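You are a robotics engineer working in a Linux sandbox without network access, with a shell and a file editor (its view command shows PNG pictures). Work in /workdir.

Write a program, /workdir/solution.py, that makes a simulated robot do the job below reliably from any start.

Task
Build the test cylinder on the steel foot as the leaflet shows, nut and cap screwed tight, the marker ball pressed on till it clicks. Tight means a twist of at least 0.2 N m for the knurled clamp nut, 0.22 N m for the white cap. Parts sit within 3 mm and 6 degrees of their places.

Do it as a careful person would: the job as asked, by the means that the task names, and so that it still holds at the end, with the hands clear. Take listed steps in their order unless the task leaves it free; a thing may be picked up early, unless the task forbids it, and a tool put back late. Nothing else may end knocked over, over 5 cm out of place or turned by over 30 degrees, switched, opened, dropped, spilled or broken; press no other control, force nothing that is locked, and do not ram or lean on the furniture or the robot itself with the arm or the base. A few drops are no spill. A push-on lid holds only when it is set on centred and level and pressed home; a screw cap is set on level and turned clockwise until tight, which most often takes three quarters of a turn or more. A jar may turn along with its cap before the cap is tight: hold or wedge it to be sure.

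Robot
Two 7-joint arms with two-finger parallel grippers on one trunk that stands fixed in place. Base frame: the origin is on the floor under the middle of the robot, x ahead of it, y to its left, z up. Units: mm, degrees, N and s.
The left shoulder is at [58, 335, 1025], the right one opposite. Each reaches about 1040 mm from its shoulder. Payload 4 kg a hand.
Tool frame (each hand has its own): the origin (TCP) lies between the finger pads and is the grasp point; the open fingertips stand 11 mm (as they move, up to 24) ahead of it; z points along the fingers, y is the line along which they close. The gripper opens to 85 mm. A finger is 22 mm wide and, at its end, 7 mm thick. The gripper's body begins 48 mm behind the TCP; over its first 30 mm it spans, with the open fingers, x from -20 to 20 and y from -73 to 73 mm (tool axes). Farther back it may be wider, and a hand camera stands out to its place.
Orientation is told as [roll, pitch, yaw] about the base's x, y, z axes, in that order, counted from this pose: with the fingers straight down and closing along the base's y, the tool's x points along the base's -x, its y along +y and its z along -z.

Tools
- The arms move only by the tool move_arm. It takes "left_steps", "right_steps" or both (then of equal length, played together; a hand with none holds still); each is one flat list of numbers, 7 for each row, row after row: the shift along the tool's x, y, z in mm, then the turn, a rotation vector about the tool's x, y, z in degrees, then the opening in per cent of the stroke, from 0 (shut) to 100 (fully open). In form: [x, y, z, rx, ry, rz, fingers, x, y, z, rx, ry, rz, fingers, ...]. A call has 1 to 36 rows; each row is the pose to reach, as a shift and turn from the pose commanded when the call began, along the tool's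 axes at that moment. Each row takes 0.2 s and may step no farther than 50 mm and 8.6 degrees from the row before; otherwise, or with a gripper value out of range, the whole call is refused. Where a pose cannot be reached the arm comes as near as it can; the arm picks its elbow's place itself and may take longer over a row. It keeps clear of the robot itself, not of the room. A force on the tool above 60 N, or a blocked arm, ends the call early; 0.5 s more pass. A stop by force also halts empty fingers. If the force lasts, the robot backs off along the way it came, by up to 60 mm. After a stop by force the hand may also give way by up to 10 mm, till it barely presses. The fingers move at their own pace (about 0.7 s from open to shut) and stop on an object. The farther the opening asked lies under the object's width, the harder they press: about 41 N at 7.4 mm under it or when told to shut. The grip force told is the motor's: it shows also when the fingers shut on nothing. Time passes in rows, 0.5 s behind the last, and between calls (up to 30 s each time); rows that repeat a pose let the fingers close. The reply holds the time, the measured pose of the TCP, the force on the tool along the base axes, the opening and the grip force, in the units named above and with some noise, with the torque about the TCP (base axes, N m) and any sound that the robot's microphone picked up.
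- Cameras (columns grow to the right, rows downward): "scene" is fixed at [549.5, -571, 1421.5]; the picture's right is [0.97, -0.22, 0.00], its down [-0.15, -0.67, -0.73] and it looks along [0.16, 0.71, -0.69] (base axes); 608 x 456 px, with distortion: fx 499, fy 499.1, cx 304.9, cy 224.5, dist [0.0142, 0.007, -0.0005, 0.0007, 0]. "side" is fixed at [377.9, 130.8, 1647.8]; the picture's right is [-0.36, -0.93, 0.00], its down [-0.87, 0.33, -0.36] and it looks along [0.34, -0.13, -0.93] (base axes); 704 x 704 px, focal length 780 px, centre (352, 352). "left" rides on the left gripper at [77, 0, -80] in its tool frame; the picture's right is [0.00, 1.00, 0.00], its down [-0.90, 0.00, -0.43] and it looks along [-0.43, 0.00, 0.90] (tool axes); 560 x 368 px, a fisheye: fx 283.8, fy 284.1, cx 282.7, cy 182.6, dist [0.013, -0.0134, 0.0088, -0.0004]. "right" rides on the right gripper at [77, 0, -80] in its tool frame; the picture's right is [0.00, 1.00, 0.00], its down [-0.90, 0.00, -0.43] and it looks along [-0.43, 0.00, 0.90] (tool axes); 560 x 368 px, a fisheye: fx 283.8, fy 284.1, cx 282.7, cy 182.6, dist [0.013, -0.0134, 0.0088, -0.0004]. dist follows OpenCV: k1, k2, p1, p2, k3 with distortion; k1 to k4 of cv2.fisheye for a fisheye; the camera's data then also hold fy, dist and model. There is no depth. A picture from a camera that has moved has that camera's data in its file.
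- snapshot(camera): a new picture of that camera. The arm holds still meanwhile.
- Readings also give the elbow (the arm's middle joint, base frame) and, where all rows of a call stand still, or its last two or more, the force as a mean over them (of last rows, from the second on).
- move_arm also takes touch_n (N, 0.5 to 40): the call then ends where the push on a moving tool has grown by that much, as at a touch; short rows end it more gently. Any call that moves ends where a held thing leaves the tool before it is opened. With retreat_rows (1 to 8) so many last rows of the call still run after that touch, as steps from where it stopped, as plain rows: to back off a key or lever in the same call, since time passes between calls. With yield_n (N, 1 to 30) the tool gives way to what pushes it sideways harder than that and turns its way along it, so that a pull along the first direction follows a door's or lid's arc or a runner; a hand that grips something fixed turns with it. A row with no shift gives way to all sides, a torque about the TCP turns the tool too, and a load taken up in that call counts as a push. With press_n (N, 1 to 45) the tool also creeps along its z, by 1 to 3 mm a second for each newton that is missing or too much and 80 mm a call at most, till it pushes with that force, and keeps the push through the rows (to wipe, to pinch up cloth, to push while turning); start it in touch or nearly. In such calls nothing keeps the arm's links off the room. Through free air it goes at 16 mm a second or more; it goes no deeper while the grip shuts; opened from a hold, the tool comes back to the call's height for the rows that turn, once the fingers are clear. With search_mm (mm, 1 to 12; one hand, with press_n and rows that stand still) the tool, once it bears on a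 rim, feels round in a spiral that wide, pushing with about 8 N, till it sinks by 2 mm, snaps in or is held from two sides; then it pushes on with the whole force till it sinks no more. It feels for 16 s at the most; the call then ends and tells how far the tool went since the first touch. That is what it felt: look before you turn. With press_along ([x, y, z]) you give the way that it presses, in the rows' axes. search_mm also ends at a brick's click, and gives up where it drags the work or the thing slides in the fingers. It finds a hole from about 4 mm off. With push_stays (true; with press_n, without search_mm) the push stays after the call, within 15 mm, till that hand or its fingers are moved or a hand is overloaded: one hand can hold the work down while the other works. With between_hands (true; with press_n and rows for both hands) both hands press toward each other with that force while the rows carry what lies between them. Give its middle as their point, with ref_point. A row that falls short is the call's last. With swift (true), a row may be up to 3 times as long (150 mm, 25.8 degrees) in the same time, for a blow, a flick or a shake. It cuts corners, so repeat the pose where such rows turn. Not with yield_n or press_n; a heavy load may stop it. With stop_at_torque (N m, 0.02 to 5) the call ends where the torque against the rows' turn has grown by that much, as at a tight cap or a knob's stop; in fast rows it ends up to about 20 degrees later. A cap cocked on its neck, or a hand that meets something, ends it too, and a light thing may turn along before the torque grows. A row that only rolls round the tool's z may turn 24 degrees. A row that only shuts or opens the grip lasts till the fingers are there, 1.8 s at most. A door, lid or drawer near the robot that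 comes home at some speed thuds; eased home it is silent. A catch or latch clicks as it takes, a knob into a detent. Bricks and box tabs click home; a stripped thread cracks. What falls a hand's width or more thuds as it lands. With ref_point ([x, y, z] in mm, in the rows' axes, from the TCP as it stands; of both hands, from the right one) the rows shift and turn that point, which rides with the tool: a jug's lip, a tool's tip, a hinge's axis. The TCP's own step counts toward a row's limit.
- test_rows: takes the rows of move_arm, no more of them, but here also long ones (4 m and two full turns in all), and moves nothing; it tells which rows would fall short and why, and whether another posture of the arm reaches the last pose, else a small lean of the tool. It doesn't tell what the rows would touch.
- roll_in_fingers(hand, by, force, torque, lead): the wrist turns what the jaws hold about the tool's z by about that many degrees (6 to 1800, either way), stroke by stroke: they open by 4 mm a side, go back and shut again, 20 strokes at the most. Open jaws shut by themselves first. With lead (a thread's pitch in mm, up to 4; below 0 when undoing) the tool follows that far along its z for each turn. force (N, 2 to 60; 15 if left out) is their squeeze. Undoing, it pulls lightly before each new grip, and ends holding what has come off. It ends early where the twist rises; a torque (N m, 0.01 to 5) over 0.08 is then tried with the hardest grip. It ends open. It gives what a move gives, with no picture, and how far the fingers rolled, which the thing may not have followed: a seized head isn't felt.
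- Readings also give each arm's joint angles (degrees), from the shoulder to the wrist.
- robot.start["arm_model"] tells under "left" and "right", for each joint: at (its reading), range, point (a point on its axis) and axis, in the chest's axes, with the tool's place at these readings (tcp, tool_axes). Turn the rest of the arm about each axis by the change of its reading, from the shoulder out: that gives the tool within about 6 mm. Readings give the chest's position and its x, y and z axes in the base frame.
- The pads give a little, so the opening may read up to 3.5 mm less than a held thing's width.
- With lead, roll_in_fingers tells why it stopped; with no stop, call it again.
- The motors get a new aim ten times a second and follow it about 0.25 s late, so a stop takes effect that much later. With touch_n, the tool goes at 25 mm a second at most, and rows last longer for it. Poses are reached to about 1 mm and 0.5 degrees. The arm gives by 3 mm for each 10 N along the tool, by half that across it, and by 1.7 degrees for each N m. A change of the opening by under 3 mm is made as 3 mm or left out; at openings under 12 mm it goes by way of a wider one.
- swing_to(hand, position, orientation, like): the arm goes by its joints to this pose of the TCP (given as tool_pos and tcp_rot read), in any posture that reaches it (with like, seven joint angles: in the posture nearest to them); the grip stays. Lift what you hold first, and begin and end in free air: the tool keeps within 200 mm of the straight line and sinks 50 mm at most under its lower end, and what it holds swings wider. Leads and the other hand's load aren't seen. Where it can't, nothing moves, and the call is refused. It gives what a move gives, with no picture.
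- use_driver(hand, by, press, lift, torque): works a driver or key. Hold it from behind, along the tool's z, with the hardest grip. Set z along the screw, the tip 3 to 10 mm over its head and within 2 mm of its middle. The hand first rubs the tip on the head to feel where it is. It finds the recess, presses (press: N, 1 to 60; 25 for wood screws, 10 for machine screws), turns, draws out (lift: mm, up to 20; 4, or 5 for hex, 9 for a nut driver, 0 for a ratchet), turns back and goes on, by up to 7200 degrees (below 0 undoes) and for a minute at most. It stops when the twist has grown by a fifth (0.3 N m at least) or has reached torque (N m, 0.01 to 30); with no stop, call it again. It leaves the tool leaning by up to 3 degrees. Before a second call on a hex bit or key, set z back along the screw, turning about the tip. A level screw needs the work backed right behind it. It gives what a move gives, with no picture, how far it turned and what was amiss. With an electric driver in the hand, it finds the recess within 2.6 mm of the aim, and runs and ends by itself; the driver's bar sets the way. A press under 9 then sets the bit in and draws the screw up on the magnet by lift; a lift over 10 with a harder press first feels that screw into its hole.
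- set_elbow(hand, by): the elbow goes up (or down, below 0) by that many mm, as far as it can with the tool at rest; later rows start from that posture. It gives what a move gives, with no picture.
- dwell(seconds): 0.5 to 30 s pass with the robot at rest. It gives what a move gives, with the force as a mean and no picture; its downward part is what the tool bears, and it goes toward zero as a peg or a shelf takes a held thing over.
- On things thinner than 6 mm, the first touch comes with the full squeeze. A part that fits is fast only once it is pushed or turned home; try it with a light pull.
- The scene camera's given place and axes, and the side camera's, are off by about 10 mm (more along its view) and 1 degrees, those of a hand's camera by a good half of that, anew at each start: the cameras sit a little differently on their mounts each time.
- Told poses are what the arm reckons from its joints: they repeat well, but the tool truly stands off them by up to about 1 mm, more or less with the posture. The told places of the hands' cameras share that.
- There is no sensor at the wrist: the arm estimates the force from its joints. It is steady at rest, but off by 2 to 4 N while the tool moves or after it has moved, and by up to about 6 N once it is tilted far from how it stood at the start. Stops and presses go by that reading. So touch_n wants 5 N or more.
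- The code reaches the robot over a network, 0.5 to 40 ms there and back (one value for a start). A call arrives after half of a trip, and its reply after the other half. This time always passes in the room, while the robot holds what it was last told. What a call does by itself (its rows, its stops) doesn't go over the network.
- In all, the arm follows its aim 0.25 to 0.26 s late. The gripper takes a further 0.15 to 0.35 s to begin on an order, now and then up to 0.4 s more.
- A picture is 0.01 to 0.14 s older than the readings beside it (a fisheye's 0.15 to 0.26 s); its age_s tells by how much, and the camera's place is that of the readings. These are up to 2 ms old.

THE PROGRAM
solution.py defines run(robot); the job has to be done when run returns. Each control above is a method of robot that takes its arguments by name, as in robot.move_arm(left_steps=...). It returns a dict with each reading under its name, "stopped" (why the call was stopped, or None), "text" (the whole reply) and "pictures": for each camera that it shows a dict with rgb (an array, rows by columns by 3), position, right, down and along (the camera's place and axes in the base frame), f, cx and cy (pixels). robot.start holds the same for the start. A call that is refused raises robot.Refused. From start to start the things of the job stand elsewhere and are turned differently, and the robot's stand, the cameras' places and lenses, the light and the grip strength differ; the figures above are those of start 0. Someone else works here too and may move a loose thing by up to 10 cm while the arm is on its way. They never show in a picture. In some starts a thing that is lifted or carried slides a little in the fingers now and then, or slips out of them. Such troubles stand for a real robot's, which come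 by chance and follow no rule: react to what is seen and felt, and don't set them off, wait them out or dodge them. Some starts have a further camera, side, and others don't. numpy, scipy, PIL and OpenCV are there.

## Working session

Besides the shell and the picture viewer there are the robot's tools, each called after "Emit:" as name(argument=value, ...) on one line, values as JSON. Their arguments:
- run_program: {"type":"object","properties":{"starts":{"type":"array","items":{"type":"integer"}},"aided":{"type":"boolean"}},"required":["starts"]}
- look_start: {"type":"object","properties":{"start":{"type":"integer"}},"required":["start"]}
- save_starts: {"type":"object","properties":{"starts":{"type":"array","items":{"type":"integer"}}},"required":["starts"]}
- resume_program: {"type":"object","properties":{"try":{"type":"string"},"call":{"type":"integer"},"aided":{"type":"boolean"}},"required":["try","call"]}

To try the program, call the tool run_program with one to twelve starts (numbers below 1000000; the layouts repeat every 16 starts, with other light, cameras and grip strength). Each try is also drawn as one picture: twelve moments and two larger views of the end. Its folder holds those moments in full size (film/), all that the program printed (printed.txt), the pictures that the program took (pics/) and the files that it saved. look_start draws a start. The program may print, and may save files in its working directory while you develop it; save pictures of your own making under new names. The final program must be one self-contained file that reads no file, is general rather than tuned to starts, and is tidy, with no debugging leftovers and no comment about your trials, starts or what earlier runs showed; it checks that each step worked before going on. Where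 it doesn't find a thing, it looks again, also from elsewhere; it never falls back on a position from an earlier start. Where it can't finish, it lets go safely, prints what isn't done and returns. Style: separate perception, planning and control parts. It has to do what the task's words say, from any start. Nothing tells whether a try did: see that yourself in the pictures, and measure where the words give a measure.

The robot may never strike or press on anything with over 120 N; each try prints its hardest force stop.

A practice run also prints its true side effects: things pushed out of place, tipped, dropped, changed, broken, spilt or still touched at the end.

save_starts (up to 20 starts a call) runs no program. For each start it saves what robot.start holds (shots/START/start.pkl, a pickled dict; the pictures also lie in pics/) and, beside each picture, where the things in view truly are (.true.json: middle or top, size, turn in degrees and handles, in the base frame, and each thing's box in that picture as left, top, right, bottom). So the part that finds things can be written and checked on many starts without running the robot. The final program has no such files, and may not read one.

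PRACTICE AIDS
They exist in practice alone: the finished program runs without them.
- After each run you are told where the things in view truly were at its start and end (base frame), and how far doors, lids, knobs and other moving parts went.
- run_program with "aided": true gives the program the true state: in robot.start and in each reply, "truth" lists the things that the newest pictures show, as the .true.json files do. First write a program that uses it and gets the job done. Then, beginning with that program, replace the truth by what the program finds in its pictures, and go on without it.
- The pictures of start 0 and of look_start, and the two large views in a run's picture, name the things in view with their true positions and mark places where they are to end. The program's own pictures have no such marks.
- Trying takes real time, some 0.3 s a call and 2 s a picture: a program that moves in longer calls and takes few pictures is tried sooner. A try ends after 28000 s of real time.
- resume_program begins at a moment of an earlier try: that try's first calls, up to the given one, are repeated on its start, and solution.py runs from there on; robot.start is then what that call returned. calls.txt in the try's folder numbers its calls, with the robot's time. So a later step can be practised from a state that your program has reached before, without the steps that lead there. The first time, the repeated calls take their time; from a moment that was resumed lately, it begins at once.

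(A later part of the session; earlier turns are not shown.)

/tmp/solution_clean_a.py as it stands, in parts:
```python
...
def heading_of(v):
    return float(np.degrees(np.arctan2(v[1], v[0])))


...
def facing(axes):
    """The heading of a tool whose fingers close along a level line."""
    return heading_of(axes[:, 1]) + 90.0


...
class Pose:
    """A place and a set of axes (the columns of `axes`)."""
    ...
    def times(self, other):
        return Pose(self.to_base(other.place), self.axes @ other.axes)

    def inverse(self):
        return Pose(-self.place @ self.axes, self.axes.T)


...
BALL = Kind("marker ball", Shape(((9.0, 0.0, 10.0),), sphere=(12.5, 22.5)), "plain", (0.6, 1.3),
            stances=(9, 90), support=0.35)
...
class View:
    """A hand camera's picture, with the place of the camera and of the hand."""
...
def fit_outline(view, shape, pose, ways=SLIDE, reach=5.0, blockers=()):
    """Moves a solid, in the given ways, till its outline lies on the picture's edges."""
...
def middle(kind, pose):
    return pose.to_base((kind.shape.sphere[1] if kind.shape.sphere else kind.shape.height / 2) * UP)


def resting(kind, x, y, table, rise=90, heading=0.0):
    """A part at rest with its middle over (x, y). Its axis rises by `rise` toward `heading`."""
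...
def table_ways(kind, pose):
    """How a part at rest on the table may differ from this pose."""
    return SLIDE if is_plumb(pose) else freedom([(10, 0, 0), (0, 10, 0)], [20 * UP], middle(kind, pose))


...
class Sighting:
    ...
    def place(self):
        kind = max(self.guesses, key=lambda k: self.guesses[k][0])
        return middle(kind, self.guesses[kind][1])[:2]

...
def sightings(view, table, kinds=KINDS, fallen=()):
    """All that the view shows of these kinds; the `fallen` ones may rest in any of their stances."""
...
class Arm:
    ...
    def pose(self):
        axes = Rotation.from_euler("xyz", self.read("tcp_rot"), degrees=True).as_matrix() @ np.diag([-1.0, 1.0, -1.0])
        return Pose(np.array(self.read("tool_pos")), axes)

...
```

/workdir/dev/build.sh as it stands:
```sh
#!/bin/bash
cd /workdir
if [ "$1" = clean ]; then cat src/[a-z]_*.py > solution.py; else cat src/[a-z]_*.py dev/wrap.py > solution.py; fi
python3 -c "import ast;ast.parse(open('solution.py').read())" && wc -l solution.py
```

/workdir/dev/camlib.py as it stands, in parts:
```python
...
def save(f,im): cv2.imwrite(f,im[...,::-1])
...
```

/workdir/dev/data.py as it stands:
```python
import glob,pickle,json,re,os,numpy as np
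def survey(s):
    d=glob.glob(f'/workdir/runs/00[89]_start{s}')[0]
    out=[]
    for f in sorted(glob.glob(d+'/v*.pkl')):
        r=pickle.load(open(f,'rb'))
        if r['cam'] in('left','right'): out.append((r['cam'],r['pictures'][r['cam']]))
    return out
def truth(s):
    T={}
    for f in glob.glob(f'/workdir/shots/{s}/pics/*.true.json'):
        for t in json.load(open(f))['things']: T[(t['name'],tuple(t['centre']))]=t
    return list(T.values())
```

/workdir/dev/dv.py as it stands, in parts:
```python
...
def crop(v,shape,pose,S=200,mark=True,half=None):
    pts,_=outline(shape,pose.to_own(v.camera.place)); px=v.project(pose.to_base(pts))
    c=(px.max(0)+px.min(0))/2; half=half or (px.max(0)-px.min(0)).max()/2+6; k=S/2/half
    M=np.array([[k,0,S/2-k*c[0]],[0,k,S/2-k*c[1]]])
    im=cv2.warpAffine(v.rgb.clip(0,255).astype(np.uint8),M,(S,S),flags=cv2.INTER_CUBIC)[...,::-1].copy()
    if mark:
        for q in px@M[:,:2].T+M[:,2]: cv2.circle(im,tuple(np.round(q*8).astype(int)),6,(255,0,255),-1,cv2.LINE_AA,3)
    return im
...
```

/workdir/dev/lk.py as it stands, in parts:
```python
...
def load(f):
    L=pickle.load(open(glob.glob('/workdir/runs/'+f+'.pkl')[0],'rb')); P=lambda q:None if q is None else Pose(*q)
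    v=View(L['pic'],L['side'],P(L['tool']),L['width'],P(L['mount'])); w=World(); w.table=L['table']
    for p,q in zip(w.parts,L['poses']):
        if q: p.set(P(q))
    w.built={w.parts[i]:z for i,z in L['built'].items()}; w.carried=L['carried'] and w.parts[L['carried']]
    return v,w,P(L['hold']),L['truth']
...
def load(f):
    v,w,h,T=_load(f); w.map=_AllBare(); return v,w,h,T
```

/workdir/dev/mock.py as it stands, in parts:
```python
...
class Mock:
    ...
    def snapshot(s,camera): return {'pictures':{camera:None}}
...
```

```bash
cd /workdir; ls runs/026_start113/pics | grep png | tail -18 | tr '\n' ' '; echo; tail -135 runs/026_start113/calls.txt | awk '{printf "%s:%s:%s ", $1,$2,substr($4,1,4)}'; echo; echo; ls runs/026_start114/pics | grep png | sed -n 16,50p | tr '\n' ' '; sed -n 18,150p runs/026_start114/calls.txt | awk '{printf "%s:%s:%s ", $1,$2,substr($4,1,4)}'; cat dev/wrap.py
```

```text
268_right.png 271_right.png 276_right.png 279_right.png 285_right.png 287_right.png 295_left.png 339_right.png 342_left.png 345_left.png 351_left.png 354_left.png 458_left.png 460_left.png 462_left.png 468_left.png 471_left.png 489_left.png 
307:554.2:move 308:556.0:move 309:556.1:snap 310:557.3:move 311:558.0:move 312:558.8:move 313:559.5:move 314:560.2:move 315:561.0:move 316:561.7:move 317:562.5:move 318:563.2:move 319:563.9:move 320:564.9:move 321:565.6:move 322:566.3:move 323:567.1:move 324:567.8:move 325:568.5:move 326:569.3:move 327:570.0:move 328:570.8:move 329:571.5:move 330:572.4:move 331:573.2:move 332:573.9:move 333:574.6:move 334:575.4:move 335:576.1:move 336:576.9:move 337:577.6:move 338:578.3:move 339:579.1:move 340:579.8:move 341:580.5:move 342:581.3:move 343:582.0:move 344:582.8:move 345:583.5:move 346:584.2:move 347:585.0:move 348:585.7:move 349:586.6:move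 350:587.5:move 351:588.3:move 352:589.0:move 353:589.8:move 354:590.5:move 355:591.2:move 356:592.0:move 357:592.7:move 358:593.4:move 359:594.2:move 360:594.9:move 361:595.8:move 362:596.6:move 363:597.3:move 364:598.0:move 365:598.8:move 366:599.5:move 367:600.3:move 368:601.0:move 369:601.7:move 370:602.5:move 371:603.2:move 372:604.1:move 373:604.9:move 374:605.6:move 375:606.5:move 376:607.2:move 377:608.0:move 378:608.7:move 379:609.5:move 380:610.2:move 381:610.9:move 382:611.7:move 383:612.4:move 384:613.1:move 385:613.9:move 386:614.6:move 387:615.4:move 388:616.1:move 389:616.9:move 390:617.6:move 391:618.3:move 392:619.1:move 393:620.0:move 394:620.7:move 395:621.5:move 396:622.2:move 397:623.0:move 398:623.7:move 399:624.4:move 400:625.2:move 401:625.9:move 402:626.6:move 403:627.4:move 404:628.3:move 405:633.0:move 406:635.7:move 407:637.0:move 408:638.4:move 409:639.4:move 410:639.4:snap 411:640.6:move 412:640.7:snap 413:642.1:move 414:642.1:snap 415:644.3:move 416:645.7:move 417:646.6:move 418:649.1:move 419:650.9:move 420:650.9:snap 421:653.1:move 422:654.2:move 423:654.3:snap 424:655.5:move 425:656.2:move 426:657.0:move 427:657.7:move 428:658.4:move 429:659.2:move 430:659.9:move 431:660.6:move 432:661.4:move 433:662.1:move 434:662.9:move 435:663.6:move 436:664.3:move 437:665.5:move 438:666.4:move 439:668.7:move 440:668.8:snap 441:671.9:move 

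020_right.png 025_left.png 027_left.png 034_left.png 038_left.png 045_left.png 048_left.png 050_left.png 058_left.png 061_left.png 116_left.png 118_left.png 120_left.png 127_left.png 131_left.png 138_left.png 140_left.png 143_left.png 150_left.png 153_left.png 160_left.png 162_left.png 164_left.png 170_left.png 173_left.png 180_left.png 182_left.png 184_left.png 190_left.png 193_left.png 200_left.png 203_left.png 205_left.png 211_left.png 215_left.png 18:16.7:snap 19:19.9:move 20:28.9:move 21:28.9:snap 22:30.4:move 23:30.5:snap 24:32.7:move 25:34.0:move 26:35.0:move 27:37.4:move 28:39.0:move 29:39.0:snap 30:40.6:move 31:42.0:move 32:42.0:snap 33:42.8:move 34:49.4:move 35:50.5:move 36:52.3:move 37:53.4:move 38:53.5:snap 39:56.9:move 40:56.9:snap 41:58.3:move 42:58.3:snap 43:60.6:move 44:62.2:move 45:63.1:move 46:65.8:move 47:67.3:move 48:67.3:snap 49:69.0:move 50:70.1:move 51:70.2:snap 52:71.0:move 53:73.9:move 54:74.6:move 55:75.4:move 56:76.7:move 57:77.6:move 58:78.3:move 59:79.6:move 60:80.3:move 61:81.1:move 62:82.4:move 63:83.1:move 64:83.9:move 65:85.1:move 66:86.6:move 67:88.1:move 68:89.7:move 69:91.2:move 70:92.7:move 71:93.8:move 72:94.7:move 73:95.6:move 74:99.0:move 75:99.8:move 76:100.5:move 77:101.6:move 78:102.4:move 79:103.1:move 80:104.3:move 81:105.0:move 82:105.8:move 83:106.8:move 84:107.6:move 85:108.3:move 86:109.5:move 87:110.2:move 88:111.0:move 89:112.2:move 90:113.0:move 91:114.3:move 92:118.7:move 93:121.5:move 94:122.8:move 95:124.2:move 96:125.3:move 97:125.4:snap 98:127.0:move 99:127.1:snap 100:128.5:move 101:128.5:snap 102:130.7:move 103:132.4:move 104:133.3:move 105:135.9:move 106:137.6:move 107:137.6:snap 108:139.3:move 109:140.5:move 110:140.5:snap 111:141.4:move 112:147.4:move 113:148.8:move 114:151.0:move 115:152.2:move 116:152.2:snap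 117:155.3:move 118:155.4:snap 119:156.9:move 120:156.9:snap 121:159.9:move 122:161.7:move 123:162.7:move 124:165.6:move 125:167.2:move 126:167.3:snap 127:168.9:move 128:170.8:move 129:170.8:snap 130:171.6:move 131:176.5:move 132:177.7:move 133:179.4:move 134:180.5:move 135:180.6:snap 136:183.5:move 137:183.5:snap 138:184.9:move 139:184.9:snap 140:187.1:move 141:188.4:move 142:189.4:move 143:191.6:move 144:191.6:snap 145:193.2:move 146:194.4:move 147:194.4:snap 148:195.2:move 149:199.8:move 150:200.9:move 

# ======================= development wrapper (not part of the final program) =======================
import pickle as _pk, time as _tm, traceback as _tb, functools as _ft
np.set_printoptions(precision=1, suppress=True, linewidth=250)
_LOG = None; _B = None; _TRUTH = [None]
def _log(*a):
    print(*a, file=_LOG, flush=True)
class _Proxy:
    def __init__(s, r):
        s._r = r; s.start = r.start; s.Refused = r.Refused; s.n = 0; s.pic = None
    def __getattr__(s, name):
        f = getattr(s._r, name)
        def call(**k):
            s.n += 1
            try:
                r = f(**k)
            except s._r.Refused as e:
                _log(f'  #{s.n} {name} REFUSED {e} {k}'); raise
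            if name == 'snapshot':
                s.pic = r['pictures'][k['camera']]; _TRUTH[0] = r.get('truth')
                _log(f'  #{s.n} snapshot {k["camera"]}'); return r
            opts = {a: b for a, b in k.items() if not a.endswith('_steps')}
            line = f'  #{s.n} t={r["time_s"]} {name if name != "move_arm" else ""}{opts or ""}'
            for h in SIDES:
                if h + '_steps' in k or k.get('hand') == h or (_B and _B.holder and _B.holder.side == h):
                    rows = k.get(h + '_steps', [])
                    line += f' | {h[0]} n{len(rows)//7} {np.array(rows[-7:])} p{r[h+"_tool_pos"]} r{r[h+"_tcp_rot"]} F{r[h+"_force"]} T{r[h+"_torque"]} w{r[h+"_width"]} g{r[h+"_gripper_force"]} q{np.round(r[h+"_joint angles"]).astype(int)}'.replace(', ', ',')
            extra = [l for l in r['text'].split('\n') if not l.startswith(('left_', 'right_', 'time_s', 'chest', 'truth'))]
            if r.get('stopped'): line += f' STOP<{r["stopped"]}>'
            _log(line, [e[:200] for e in extra if e and e not in str(r.get('stopped'))] or '')
            return r
        return call
def _trace(cls, name):
    f = getattr(cls, name)
    @_ft.wraps(f)
    def g(s, *a, **k):
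        _log(f'>{name}', *[x.kind.name if isinstance(x, Part) else x.side if isinstance(x, Arm) else '' for x in a])
        try:
            return f(s, *a, **k)
        except Trouble as e:
            _log(f'<{name} TROUBLE {e}'); raise
    setattr(cls, name, g)
for _n in list(vars(Builder)):
    if callable(getattr(Builder, _n)) and not _n.startswith('_') and _n not in ('use', 'travel', 'observe', 'in_hand', 'locate', 'search', 'is_as_known', 'persist', 'choose_grasp', 'map_table', 'clear_assembly'):
        _trace(Builder, _n)
def _true(name, place):
    T = [t for t in _TRUTH[0] or [] if t['name'] == name]
    return min(T, key=lambda t: np.linalg.norm(np.array(t['centre'])[:2] - place[:2])) if T else None
def _err(kind, pose):
    c = pose.to_base((kind.shape.height / 2 if kind is not BALL else 17.5) * UP); t = _true(kind.name, c)
    return f'{c}' + (f' err{c - t["centre"]}' if t else '')
_look = Arm.look
def _look2(arm):
    v = _look(arm); w = _B.world; p = arm.rig.robot
    P = lambda q: None if q is None else (q.place, q.axes)
    _pk.dump(dict(pic=p.pic, side=arm.side, tool=P(v.tool), width=v.width, mount=P(arm.mount), table=w.table, truth=_TRUTH[0],
                  poses=[P(q.pose) for q in w.parts], built={w.parts.index(q): z for q, z in w.built.items()},
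                  carried=w.carried and w.parts.index(w.carried), hold=P(_B.hold)), open(f'look{p.n:03d}.pkl', 'wb'))
    return v
Arm.look = _look2
_obs = World.observe
def _obs2(w, view, in_hand=()):
    before = {q: q.pose for q in w.parts}; t = _tm.process_time()
    _obs(w, view, in_hand)
    _log('    observe %.1fs' % (_tm.process_time() - t), *[f'{q.kind.name.split()[0]}:' + ('LOST' if q.pose is None else _err(q.kind, q.pose) + ('' if before[q] is not None and np.linalg.norm(before[q].place - q.pose.place) < 4 else ' MOVED'))
         for q in w.parts if q.pose is not before[q] and (q is w.foot or q.pose is None or before[q] is None or np.linalg.norm(q.place[:2] - view.tool.place[:2]) < 45 or np.linalg.norm(before[q].place - q.pose.place) > 4)])
World.observe = _obs2
_hi = hold_in
def hold_in(view, kind, hold):
    h = _hi(view, kind, hold)
    _log('    hold_in', 'NONE' if h is None else f'd{h.place - hold.place} a{angle_between(h.axes[:, 2], hold.axes[:, 2]):.1f} {_err(kind, view.tool.times(h))}')
    return h
_sp = World.sight_past
def _sp2(w, view, *a):
    b = w.foot.pose; _sp(w, view, *a); _log('    sight_past', w.foot.pose.place - b.place, _err(FOOT, w.foot.pose))
World.sight_past = _sp2
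_ff = World.find_on_foot
def _ff2(w, view, part):
    t = _tm.process_time(); p = _ff(w, view, part)
    _log('    find_on_foot %.1fs' % (_tm.process_time() - t), None if p is None else f'over seat {p.place[2] - w.table - part.seat:.1f} {_err(part.kind, p)}'); return p
World.find_on_foot = _ff2
_sv = World.survey
def _sv2(w, views):
    t = _tm.process_time(); m = _sv(w, views); _log('    survey %.1fs table %.2f' % (_tm.process_time() - t, w.table), [(q.kind.name, None if q.pose is None else q.place.round(1).tolist()) for q in w.parts]); return m
World.survey = _sv2
_init = Builder.__init__
def _init2(s, robot):
    global _B
    _init(s, robot); _B = s
Builder.__init__ = _init2
_P = lambda q: None if q is None else (q.place, q.axes)
_Q = lambda q: None if q is None else Pose(*q)
_persist = Builder.persist
def _persist2(b, part):
    w = b.world; r = b.rig.robot
    _pk.dump(dict(table=w.table, map=vars(w.map), parts=[(_P(q.pose), q.place, q.fell) for q in w.parts], built={w.parts.index(q): z for q, z in w.built.items()},
                  arms={h: (_P(a.mount), _P(a.aim), a.opening) for h, a in b.rig.arms.items()}, arm=b.arm and b.arm.side, index=w.parts.index(part),
                  start={k: r.start[k] for k in ('chest position', 'chest axes', 'arm_model')}), open(f'state{r.n:03d}_{w.parts.index(part)}.pkl', 'wb'))
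    _persist(b, part)
Builder.persist = _persist2
_STATE = None
def _restore(b):
    S = _STATE; w = b.world; w.table = S['table']; w.map = TableMap.__new__(TableMap); vars(w.map).update(S['map'])
    if w.map.bare.max() < 2: w.map.bare = w.map.bare + cv2.dilate(w.map.bare, np.ones((3, 3), np.uint8))
    for q, (pose, place, fell) in zip(w.parts, S['parts']): q.pose, q.place, q.fell = _Q(pose), place, fell
    w.built = {w.parts[i]: z for i, z in S['built'].items()}
    for h, (m, aim, o) in S['arms'].items(): a = b.rig.arms[h]; a.mount, a.aim, a.opening = _Q(m), _Q(aim), o
    b.arm = S['arm'] and b.rig.arms[S['arm']]; b.done = w.parts[1:S['index']]
_LAST = 10
def _resume(b):
    _restore(b)
    for part in b.world.parts[_STATE['index']:_LAST + 1]:
        b.persist(part); b.done.append(part)
_run = run
def run(robot):
    global _LOG
    _LOG = open('log.txt', 'w')
    try:
        p = _Proxy(robot)
        if _STATE:
            p.start = {**robot.start, **_STATE['start']}; Builder.build = _resume
        _run(p)
    except Exception:
        _log(_tb.format_exc()); print(_tb.format_exc()[-600:])
```

```bash
cd /workdir; rm -rf /tmp/src_026; cp -r src /tmp/src_026; dev/build.sh
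```

```text
2119 solution.py
```

Emit:
run_program(starts=[113,114], aided=true)

```text
start 113: the program ran to its end; ended at 595 s after 345 calls; force stops 0; side effects: none; picture: runs/027_start113/film.png
truly, at the start (base frame, mm): steel foot middle [650.0, 67.0, 817.0], turned -101.0 degrees; brass weight middle [605.0, 181.0, 747.0], turned 46.0 degrees; white spacer middle [658.0, -33.0, 750.0], turned -115.0 degrees; red damper middle [703.0, -164.0, 747.0], turned 65.0 degrees; blue logger middle [857.0, 26.0, 750.0], turned 1.0 degrees; black spacer middle [732.0, 295.0, 747.0], turned -46.0 degrees; brass weight middle [618.0, -91.0, 747.0], turned -87.0 degrees; wooden sleeve middle [749.0, -411.0, 808.0], turned -25.0 degrees; knurled clamp nut middle [764.0, 174.0, 747.0], turned -112.0 degrees; white cap middle [601.0, 382.0, 755.0], turned 73.0 degrees; marker ball middle [648.0, 247.0, 752.0], turned 121.0 degrees
truly, at the end (base frame, mm): steel foot middle [650.0, 70.0, 817.0], turned -102.0 degrees; brass weight middle [651.0, 70.0, 857.0], turned 27.0 degrees; white spacer middle [650.0, 70.0, 791.0], turned -109.0 degrees; red damper middle [650.0, 70.0, 808.0], turned 83.0 degrees; blue logger middle [651.0, 70.0, 825.0], turned 9.0 degrees; black spacer middle [651.0, 70.0, 842.0], turned -62.0 degrees; brass weight middle [651.0, 70.0, 773.0], turned -77.0 degrees; wooden sleeve middle [651.0, 70.0, 826.0], turned 16.0 degrees; knurled clamp nut middle [650.0, 70.0, 872.0], turned -163.0 degrees; white cap middle [650.0, 70.0, 902.0], turned -16.0 degrees; marker ball middle [650.0, 70.0, 927.0], turned 168.0 degrees; processor module middle [595.0, -655.0, 749.0], turned -90.0 degrees; sensor board middle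 [580.0, -740.0, 747.0], turned -96.0 degrees
white cap: the part slipped from the right hand
The test cylinder is built.

start 114: the program ran to its end; ended at 680 s after 367 calls; force stops 0; side effects: none; picture: runs/027_start114/film.png
truly, at the start (base frame, mm): steel foot middle [674.0, 436.0, 817.0], turned 11.0 degrees; brass weight middle [689.0, 78.0, 747.0], turned -154.0 degrees; white spacer middle [610.0, -18.0, 750.0], turned -69.0 degrees; red damper middle [761.0, 133.0, 747.0], turned -73.0 degrees; blue logger middle [771.0, 324.0, 750.0], turned -57.0 degrees; black spacer middle [745.0, 470.0, 747.0], turned 120.0 degrees; brass weight middle [808.0, 71.0, 747.0], turned -180.0 degrees; wooden sleeve middle [636.0, -172.0, 808.0], turned -177.0 degrees; knurled clamp nut middle [605.0, 74.0, 747.0], turned 177.0 degrees; white cap middle [594.0, 424.0, 755.0], turned 105.0 degrees; marker ball middle [642.0, 158.0, 752.0], turned 155.0 degrees
truly, at the end (base frame, mm): steel foot middle [678.0, 437.0, 817.0], turned 14.0 degrees; brass weight middle [678.0, 437.0, 773.0], turned -153.0 degrees; white spacer middle [678.0, 437.0, 791.0], turned -42.0 degrees; red damper middle [678.0, 437.0, 808.0], turned -13.0 degrees; blue logger middle [678.0, 437.0, 825.0], turned -36.0 degrees; black spacer middle [678.0, 437.0, 842.0], turned -159.0 degrees; brass weight middle [678.0, 437.0, 857.0], turned 178.0 degrees; wooden sleeve middle [678.0, 437.0, 826.0], turned -126.0 degrees; knurled clamp nut middle [678.0, 437.0, 872.0], turned 179.0 degrees; white cap middle [678.0, 437.0, 902.0], turned 99.0 degrees; marker ball middle [678.0, 437.0, 927.0], turned -150.0 degrees; sensor board middle [580.0, -590.0, 747.0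], turned -96.0 degrees; processor module middle [595.0, -505.0, 749.0], turned -90.0 degrees
brass weight: the part slipped from the left hand
knurled clamp nut: the part slipped from the left hand
The test cylinder is built.
```

```bash
cd /workdir; python3 -c "
from PIL import Image
def sheet(run,names,out,box):
    ims=[Image.open(f'runs/{run}/pics/{n}.png').crop(box).resize((480,400),Image.LANCZOS) for n in names]
    W=Image.new('RGB',(1440,800))
    for i,m in enumerate(ims): W.paste(m,((i%3)*480,(i//3)*400))
    W.save(out)
sheet('026_start114',['050_left','058_left','061_left','120_left','127_left','131_left'],'/tmp/w114.png',(160,150,400,350))
sheet('026_start113',['345_left','351_left','354_left','462_left','468_left','471_left'],'/tmp/w113.png',(160,150,400,350))
"
```

```text
(no output)
```

View /tmp/w114.png

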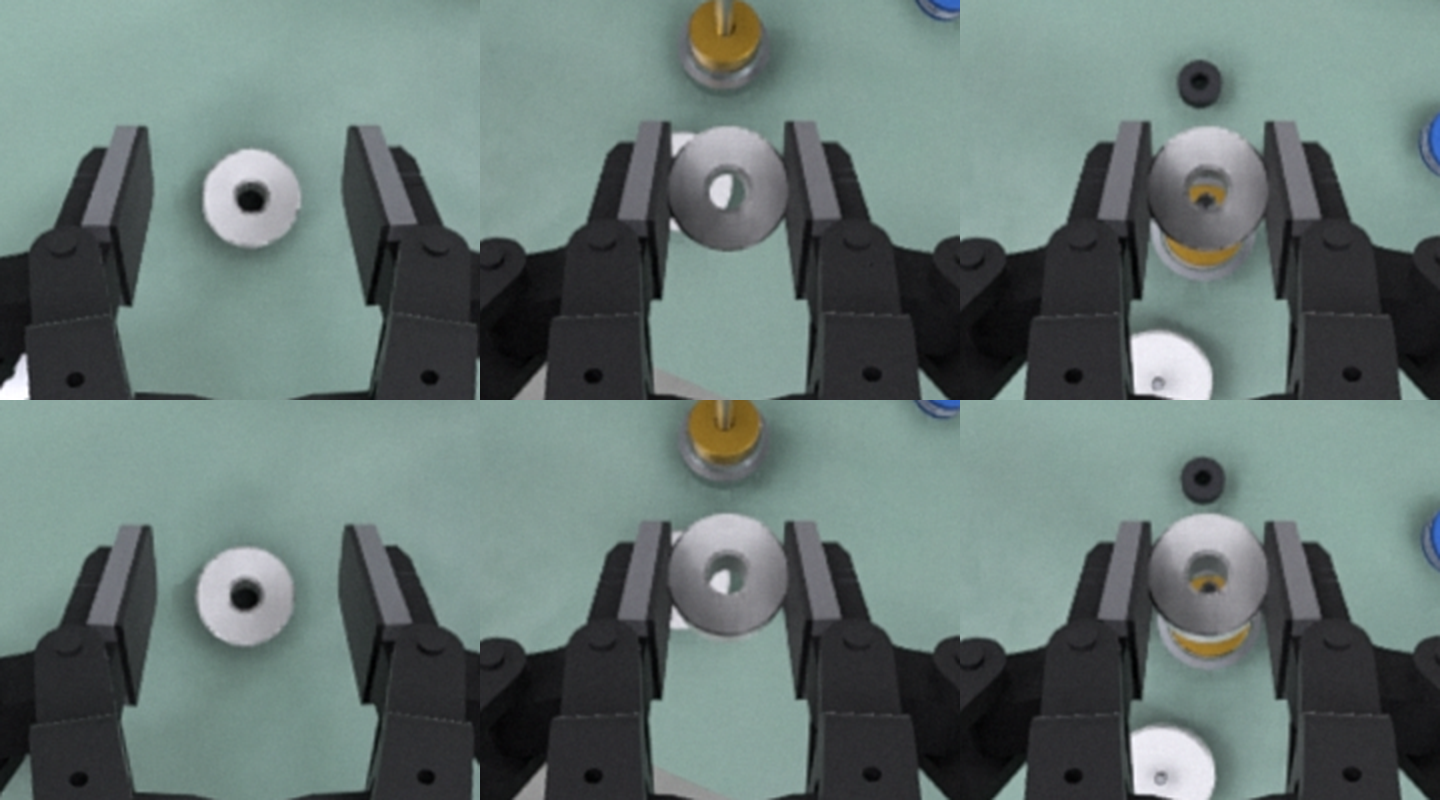

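View /tmp/w113.png

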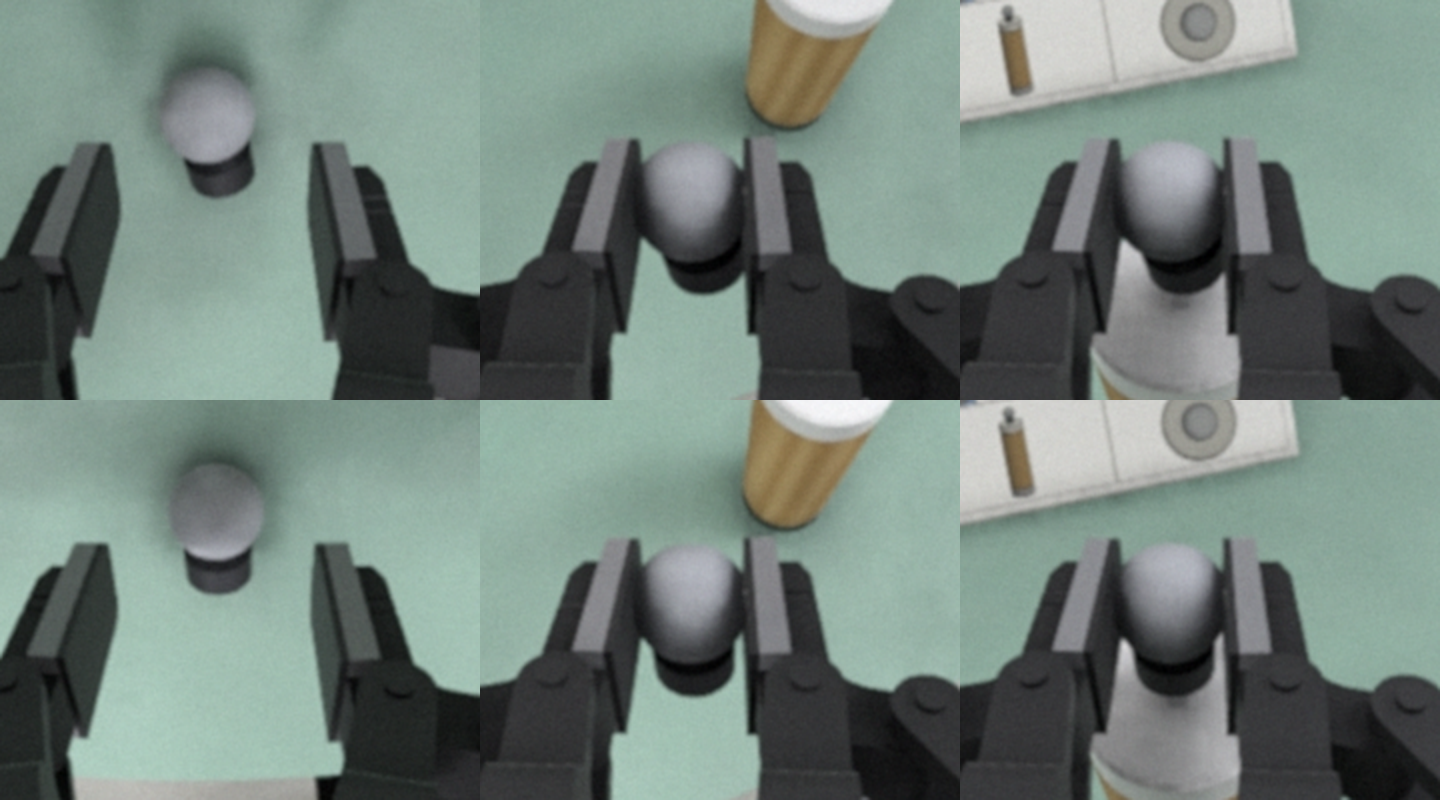

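```bash
cd /workdir; cat runs/026_start113/pics/345_left.json; echo; cat dev/lk.py | head -40; cat dev/res.py | head -40; ls runs/027_start113/look*.pkl | tail -8; sed -n 290,310p runs/026_start113/calls.txt
```

```text
{"position": [677.0, 169.8, 880.5], "right": [-0.9304, -0.3666, -0.002], "down": [-0.3311, 0.838, 0.4337], "along": [-0.1573, 0.4041, -0.9011], "f": 283.8, "cx": 282.7, "cy": 182.6, "fy": 284.1, "dist": [0.013, -0.0134, 0.0088, -0.0004], "model": "fisheye", "age_s": 0.166}
import sys; sys.path.insert(0,'/workdir/dev')
from dv import *
def load(f):
    L=pickle.load(open(glob.glob('/workdir/runs/'+f+'.pkl')[0],'rb')); P=lambda q:None if q is None else Pose(*q)
    v=View(L['pic'],L['side'],P(L['tool']),L['width'],P(L['mount'])); w=World(); w.table=L['table']
    for p,q in zip(w.parts,L['poses']):
        if q: p.set(P(q))
    w.built={w.parts[i]:z for i,z in L['built'].items()}; w.carried=L['carried'] and w.parts[L['carried']]
    return v,w,P(L['hold']),L['truth']
class _AllBare:
    bare=None; heights='h'
    def at(s,layer,p): return 2 if layer is None else np.full(len(p),-np.inf)
_load=load
def load(f):
    v,w,h,T=_load(f); w.map=_AllBare(); return v,w,h,T
"""res.py RUN part_index [patch.py]: builds solution.py that resumes RUN at that part; prints the call number"""
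import sys,glob,base64,zlib,os
f=glob.glob(f'/workdir/runs/{sys.argv[1]}/state*_{sys.argv[2]}.pkl')[0]
os.system('/workdir/dev/build.sh >/dev/null')
with open('/workdir/solution.py','a') as o:
    o.write('\nimport base64, zlib\n_STATE = _pk.loads(zlib.decompress(base64.b64decode(%r)))\n'%base64.b64encode(zlib.compress(open(f,'rb').read())))
    for p in sys.argv[3:]: o.write(open(p).read() if os.path.exists(p) else p+'\n')
print('resume',sys.argv[1],'call',int(os.path.basename(f)[5:8]))
runs/027_start113/look266.pkl
runs/027_start113/look273.pkl
runs/027_start113/look313.pkl
runs/027_start113/look316.pkl
runs/027_start113/look318.pkl
runs/027_start113/look324.pkl
runs/027_start113/look327.pkl
runs/027_start113/look344.pkl
290 526.2 s move_arm
291 527.5 s move_arm
292 528.6 s move_arm
293 530.4 s move_arm
294 531.9 s move_arm
295 532.0 s snapshot
296 535.8 s move_arm
297 540.3 s move_arm
298 540.3 s snapshot
299 541.7 s move_arm
300 541.8 s snapshot
301 544.0 s move_arm
302 545.8 s move_arm
303 546.9 s move_arm
304 549.6 s move_arm
305 551.4 s move_arm
306 551.4 s snapshot
307 554.2 s move_arm
308 556.0 s move_arm
309 556.1 s snapshot
310 557.3 s move_arm
```

```bash
cd /workdir; cat dev/dv.py | head -30; cat > /tmp/b113.py <<'E'
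import sys,json; sys.path.insert(0,'/workdir/dev')
from lk import *
from PIL import Image
v0,w,h,T=load('027_start113/look316')
mount=v0.tool.inverse().times(v0.camera)
print(v0.side,[t for t in T if t['name']=='marker ball'], v0.width)
def view(n,width):
    J=json.load(open(f'/workdir/runs/026_start113/pics/{n}.json')); J['rgb']=np.array(Image.open(f'/workdir/runs/026_start113/pics/{n}.png').convert('RGB'))
    told=Pose(np.array(J['position']),Rotation.from_matrix(np.column_stack([J['right'],J['down'],J['along']])).as_matrix())
    return View(J,'left',told.times(v0.told_mount.inverse()),width,mount)
for n in ('342_left','345_left'):
    v=view(n,43); print(n,'tool',v.tool.place.round(1),round(facing(v.tool.axes),1))
    for s in sightings(v,w.table,[BALL]):
        sc,p=s.guesses[BALL]; print('  sight',round(sc,2),middle(BALL,p).round(1),round(heading_of(p.axes[:,2]),1))
    for hd in range(95,150,6):
        p=resting(BALL,644.7,251.0,w.table,9,hd)
        f=fit_outline(v,BALL.shape,p,table_ways(BALL,p),7.0); print('  from',hd,'->',round(heading_of(f.pose.axes[:,2]),1),middle(BALL,f.pose).round(1),round(f.support,2))
for n in ('351_left','354_left','468_left','471_left'):
    v=view(n,24); print(n,v.tool.place.round(1),round(facing(v.tool.axes),1),v.tool.axes[2].round(3))
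E
python3 /tmp/b113.py
```

```text
import sys,glob,importlib,types; sys.path.insert(0,'/workdir/dev')
from data import *
import cv2
src=''.join(open(f).read() for f in sorted(glob.glob('/workdir/src/[a-z]_*.py')))
open('/tmp/sol.py','w').write(src); sys.path.insert(0,'/tmp')
from sol import *
import sol
np.set_printoptions(precision=2,suppress=True,linewidth=200)
KN={k.name:k for k in KINDS}
CAMR=np.column_stack([[0,1,0],unit([-.9029,0,-.4298]),unit([-.4298,0,.9029])])
def mkview(h,p,w=85,corr=None):
    R=Rotation.from_matrix(np.column_stack([p['right'],p['down'],p['along']])).as_matrix()@CAMR.T
    return View(p,h,Pose(np.array(p['position'])-R@[77,0,-80],R),w,corr)
def crop(v,shape,pose,S=200,mark=True,half=None):
    pts,_=outline(shape,pose.to_own(v.camera.place)); px=v.project(pose.to_base(pts))
    c=(px.max(0)+px.min(0))/2; half=half or (px.max(0)-px.min(0)).max()/2+6; k=S/2/half
    M=np.array([[k,0,S/2-k*c[0]],[0,k,S/2-k*c[1]]])
    im=cv2.warpAffine(v.rgb.clip(0,255).astype(np.uint8),M,(S,S),flags=cv2.INTER_CUBIC)[...,::-1].copy()
    if mark:
        for q in px@M[:,:2].T+M[:,2]: cv2.circle(im,tuple(np.round(q*8).astype(int)),6,(255,0,255),-1,cv2.LINE_AA,3)
    return im
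def sheet(ims,cols,f='/tmp/a.png'):
    ims=list(ims)+[ims[0]*0]*(-len(ims)%cols)
    cv2.imwrite(f,np.vstack([np.hstack(ims[i:i+cols]) for i in range(0,len(ims),cols)]))
def label(im,t): cv2.putText(im,t,(2,12),0,.4,(0,255,255)); return im
left [{'name': 'marker ball', 'centre': [648.0, 247.0, 752.0], 'size': [25.0, 25.0, 35.0], 'yaw': 121.0, 'tilt': 82, 'foot_top_z': [737.0, 767.0]}] 43.6
342_left tool [646.7 243.4 866.8] -69.8
  sight 0.77 [650.5 244.  752.1] -59.0
  from 95 -> 93.6 [646.6 255.4 752.1] 0.32
  from 101 -> 99.3 [645.7 255.4 752.1] 0.31
  from 107 -> 106.3 [646.8 255.2 752.1] 0.29
  from 113 -> 113.5 [646.7 255.5 752.1] 0.28
  from 119 -> 124.3 [643.1 254.  752.1] 0.36
  from 125 -> 126.3 [646.3 255.4 752.1] 0.26
  from 131 -> 135.7 [643.4 253.9 752.1] 0.4
  from 137 -> 139.8 [645.  254.6 752.1] 0.27
  from 143 -> 140.7 [642.8 253.3 752.1] 0.34
  from 149 -> 145.9 [643.1 253.7 752.1] 0.34
345_left tool [648.2 242.1 801. ] -68.5
  sight 0.65 [650.  243.8 752.1] -59.4
  from 95 -> 93.4 [645.7 256.1 752.1] 0.21
  from 101 -> 101.8 [645.9 256.2 752.1] 0.24
  from 107 -> 110.0 [643.5 253.7 752.1] 0.26
  from 113 -> 113.8 [644.2 254.  752.1] 0.24
  from 119 -> 121.6 [644.4 253.9 752.1] 0.18
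  from 125 -> 125.7 [644.  253.5 752.1] 0.21
  from 131 -> 132.5 [643.8 253.5 752.1] 0.2
  from 137 -> 137.9 [643.4 253.2 752.1] 0.26
  from 143 -> 142.1 [643.2 253.2 752.1] 0.23
  from 149 -> 147.0 [643.1 253.1 752.1] 0.2
351_left [580.3 148.9 971.4] -24.4 [ 0.71 -0.   -0.7 ]
354_left [640.9  71.8 949.4] -24.4 [ 0.99  0.01 -0.15]
468_left [581.7 147.7 972.5] -24.3 [ 0.71  0.   -0.71]
471_left [639.9  70.  949.9] -24.4 [ 0.99 -0.01 -0.16]
```

```bash
cd /workdir; cat >> /tmp/b113.py <<'E'
print()
for n in ('342_left','345_left'):
    v=view(n,43); print(n)
    for hd in range(-84,-33,5):
      o=[]
      for dx,dy in ((0,0),(-2,-1),(1,-2)):
        p=resting(BALL,650.3+dx,244.0+dy,w.table,9,hd)
        f=fit_outline(v,BALL.shape,p,table_ways(BALL,p),7.0); o.append(f'{heading_of(f.pose.axes[:,2]):.1f} {middle(BALL,f.pose)[:2].round(1)} {f.support:.2f}')
      print('  from',hd,'->',*o,sep=' | ')
E
python3 /tmp/b113.py | sed -n '/^$/,$p'
```

```text
342_left
  from | -84 | -> | -83.8 [650.5 244.1] 0.50 | -81.8 [650.1 243.8] 0.52 | -76.5 [646.1 242.3] 0.46
  from | -79 | -> | -77.2 [650.1 243.9] 0.55 | -74.4 [645.  240.9] 0.45 | -78.9 [650.3 244. ] 0.56
  from | -74 | -> | -70.4 [646.7 241.7] 0.52 | -70.3 [646.5 241.6] 0.54 | -70.2 [646.5 241.8] 0.51
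  from | -69 | -> | -68.0 [648.3 242.6] 0.60 | -67.7 [648.4 242.7] 0.59 | -67.5 [648.3 242.7] 0.60
  from | -64 | -> | -59.8 [649.6 243.6] 0.80 | -59.9 [649.6 243.6] 0.79 | -59.7 [649.9 243.7] 0.77
  from | -59 | -> | -58.9 [650.6 244. ] 0.82 | -59.2 [650.5 244. ] 0.82 | -59.0 [650.5 244. ] 0.82
  from | -54 | -> | -57.1 [651.2 244.4] 0.44 | -58.7 [648.3 243.4] 0.70 | -56.3 [651.6 244.5] 0.41
  from | -49 | -> | -57.7 [644.  242.3] 0.22 | -54.4 [649.9 244.1] 0.29 | -57.8 [644.3 242. ] 0.20
  from | -44 | -> | -53.1 [644.1 243. ] 0.11 | -48.0 [649.4 243.8] 0.57 | -50.7 [649.4 243.8] 0.51
  from | -39 | -> | -42.6 [649.9 243.9] 0.51 | -41.8 [650. 244.] 0.54 | -41.9 [650.1 244. ] 0.52
  from | -34 | -> | -35.9 [650.5 244.1] 0.53 | -36.3 [650.4 244. ] 0.57 | -36.3 [650.4 244. ] 0.52
345_left
  from | -84 | -> | -86.9 [649.4 243.6] 0.42 | -86.6 [649.6 243.6] 0.45 | -86.5 [649.7 243.7] 0.41
  from | -79 | -> | -79.3 [650.1 243.9] 0.43 | -79.2 [650.1 243.8] 0.44 | -79.2 [650.  243.8] 0.42
  from | -74 | -> | -69.3 [648.4 243.2] 0.43 | -72.7 [646.1 241.9] 0.40 | -71.8 [649.7 243.6] 0.42
  from | -69 | -> | -67.1 [647.7 242.5] 0.47 | -67.4 [647.9 242.6] 0.49 | -67.5 [647.7 242.5] 0.47
  from | -64 | -> | -60.8 [649.1 243.4] 0.53 | -61.0 [649.2 243.4] 0.46 | -59.9 [648.9 243.4] 0.58
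  from | -59 | -> | -59.3 [650.  243.9] 0.68 | -59.2 [650.  243.9] 0.65 | -59.4 [650.  243.8] 0.65
  from | -54 | -> | -58.3 [649.1 243.5] 0.26 | -58.0 [648.8 243.7] 0.24 | -57.9 [649.2 243.5] 0.30
  from | -49 | -> | -54.5 [649.2 243.6] 0.51 | -52.6 [648.9 243.5] 0.51 | -57.4 [644.3 242.1] 0.44
  from | -44 | -> | -52.7 [645.5 242.6] 0.33 | -45.7 [649.9 243.8] 0.46 | -49.3 [650.7 244.1] 0.21
  from | -39 | -> | -39.3 [650.1 243.8] 0.43 | -40.2 [650.1 243.8] 0.43 | -39.3 [650.1 243.8] 0.46
  from | -34 | -> | -32.3 [649.9 243.7] 0.44 | -32.8 [649.9 243.7] 0.41 | -31.9 [649.9 243.8] 0.44
```

```bash
cd /workdir; cat > solution.py <<'E'
def run(robot):
    r = robot.start
    print({k: r[k] for k in r if k.startswith('left_') and 'joint' not in k and 'elbow' not in k}, r.get('stopped'))
    T = {}
    for c in ('left', 'scene'):
        for t in robot.snapshot(camera=c).get('truth') or []:
            T[t['name'] + str(t['centre'][2] > 760)] = t
    for n, t in T.items():
        if 'white spacer' in n or 'foot' in n:
            print(t)
E
```

```text
(no output)
```

Emit:
resume_program(try="026_start114", call=53, aided=true)

```text
start 114: the program ran to its end; ended at 74 s after 2 calls; force stops 0; side effects: tc spacer white is still touched; picture: runs/028_start114/film.png
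truly, at the start (base frame, mm): steel foot middle [674.0, 436.0, 817.0], turned 11.0 degrees; brass weight middle [689.0, 78.0, 747.0], turned -154.0 degrees; white spacer middle [610.0, -18.0, 750.0], turned -69.0 degrees; red damper middle [761.0, 133.0, 747.0], turned -73.0 degrees; blue logger middle [771.0, 324.0, 750.0], turned -57.0 degrees; black spacer middle [745.0, 470.0, 747.0], turned 120.0 degrees; brass weight middle [808.0, 71.0, 747.0], turned -180.0 degrees; wooden sleeve middle [636.0, -172.0, 808.0], turned -177.0 degrees; knurled clamp nut middle [605.0, 74.0, 747.0], turned 177.0 degrees; white cap middle [594.0, 424.0, 755.0], turned 105.0 degrees; marker ball middle [642.0, 158.0, 752.0], turned 155.0 degrees
truly, at the end (base frame, mm): steel foot middle [674.0, 436.0, 817.0], turned 11.0 degrees; brass weight middle [674.0, 436.0, 773.0], turned -152.0 degrees; white spacer middle [674.0, 436.0, 861.0], turned -8.0 degrees; red damper middle [761.0, 133.0, 747.0], turned -73.0 degrees; blue logger middle [771.0, 324.0, 750.0], turned -57.0 degrees; black spacer middle [745.0, 470.0, 747.0], turned 120.0 degrees; brass weight middle [808.0, 71.0, 747.0], turned -180.0 degrees; wooden sleeve middle [636.0, -172.0, 808.0], turned -177.0 degrees; knurled clamp nut middle [605.0, 74.0, 747.0], turned 177.0 degrees; white cap middle [594.0, 424.0, 755.0], turned 105.0 degrees; marker ball middle [642.0, 158.0, 752.0], turned 155.0 degrees; sensor board middle [580.0, -590.0, 747.0], turned -96.0 degrees; processor module middle [595.0, -505.0, 749.0], turned -90.0 degrees; leaflet middle [974.0, 289.0, 873.0], turned -84.0 degrees
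{'left_tool_pos': [666.7, 432.7, 878.0], 'left_tcp_rot': [0.3, 45.0, -155.6], 'left_force': [0.1, 1.3, -1.8], 'left_torque': [-0.1, -0.08, -0.22], 'left_width': 27.5, 'left_gripper_force': 34.3} stopped in row 12 (left hand): the force on the tool changed by as much as was asked; the commanded pose now lies on the row's line, as far along as the tool got
{'name': 'steel foot', 'centre': [674.0, 436.0, 817.0], 'size': [52.0, 52.0, 153.0], 'yaw': 11.0, 'tilt': 0, 'foot_top_z': [740.0, 893.0]}
{'name': 'white spacer', 'centre': [674.0, 436.0, 861.0], 'size': [28.0, 28.0, 20.0], 'yaw': -8.0, 'tilt': 4, 'foot_top_z': [849.0, 872.0]}
```

Emit:
resume_program(try="026_start114", call=74, aided=true)

```text
start 114: the program ran to its end; ended at 99 s after 2 calls; force stops 0; side effects: tc spacer white is still touched; picture: runs/029_start114/film.png
truly, at the start (base frame, mm): steel foot middle [674.0, 436.0, 817.0], turned 11.0 degrees; brass weight middle [689.0, 78.0, 747.0], turned -154.0 degrees; white spacer middle [610.0, -18.0, 750.0], turned -69.0 degrees; red damper middle [761.0, 133.0, 747.0], turned -73.0 degrees; blue logger middle [771.0, 324.0, 750.0], turned -57.0 degrees; black spacer middle [745.0, 470.0, 747.0], turned 120.0 degrees; brass weight middle [808.0, 71.0, 747.0], turned -180.0 degrees; wooden sleeve middle [636.0, -172.0, 808.0], turned -177.0 degrees; knurled clamp nut middle [605.0, 74.0, 747.0], turned 177.0 degrees; white cap middle [594.0, 424.0, 755.0], turned 105.0 degrees; marker ball middle [642.0, 158.0, 752.0], turned 155.0 degrees
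truly, at the end (base frame, mm): steel foot middle [673.0, 435.0, 817.0], turned 11.0 degrees; brass weight middle [673.0, 435.0, 774.0], turned -153.0 degrees; white spacer middle [673.0, 435.0, 802.0], turned -8.0 degrees; red damper middle [761.0, 133.0, 747.0], turned -73.0 degrees; blue logger middle [771.0, 324.0, 750.0], turned -57.0 degrees; black spacer middle [745.0, 470.0, 747.0], turned 120.0 degrees; brass weight middle [808.0, 71.0, 747.0], turned -180.0 degrees; wooden sleeve middle [636.0, -172.0, 808.0], turned -177.0 degrees; knurled clamp nut middle [605.0, 74.0, 747.0], turned 177.0 degrees; white cap middle [594.0, 424.0, 755.0], turned 105.0 degrees; marker ball middle [642.0, 158.0, 752.0], turned 155.0 degrees; sensor board middle [580.0, -590.0, 747.0], turned -96.0 degrees; processor module middle [595.0, -505.0, 749.0], turned -90.0 degrees; leaflet middle [974.0, 289.0, 873.0], turned -84.0 degrees
{'left_tool_pos': [665.6, 431.8, 818.7], 'left_tcp_rot': [0.4, 44.9, -155.4], 'left_force': [1.5, 3.1, -0.7], 'left_torque': [-0.28, -0.09, -0.32], 'left_width': 27.5, 'left_gripper_force': 34.3} stopped in row 15 (left hand): the force on the tool changed by as much as was asked; the commanded pose now lies on the row's line, as far along as the tool got
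{'name': 'steel foot', 'centre': [673.0, 435.0, 817.0], 'size': [52.0, 52.0, 153.0], 'yaw': 11.0, 'tilt': 0, 'foot_top_z': [740.0, 894.0]}
{'name': 'white spacer', 'centre': [673.0, 435.0, 802.0], 'size': [28.0, 28.0, 20.0], 'yaw': -8.0, 'tilt': 4, 'foot_top_z': [790.0, 813.0]}
```

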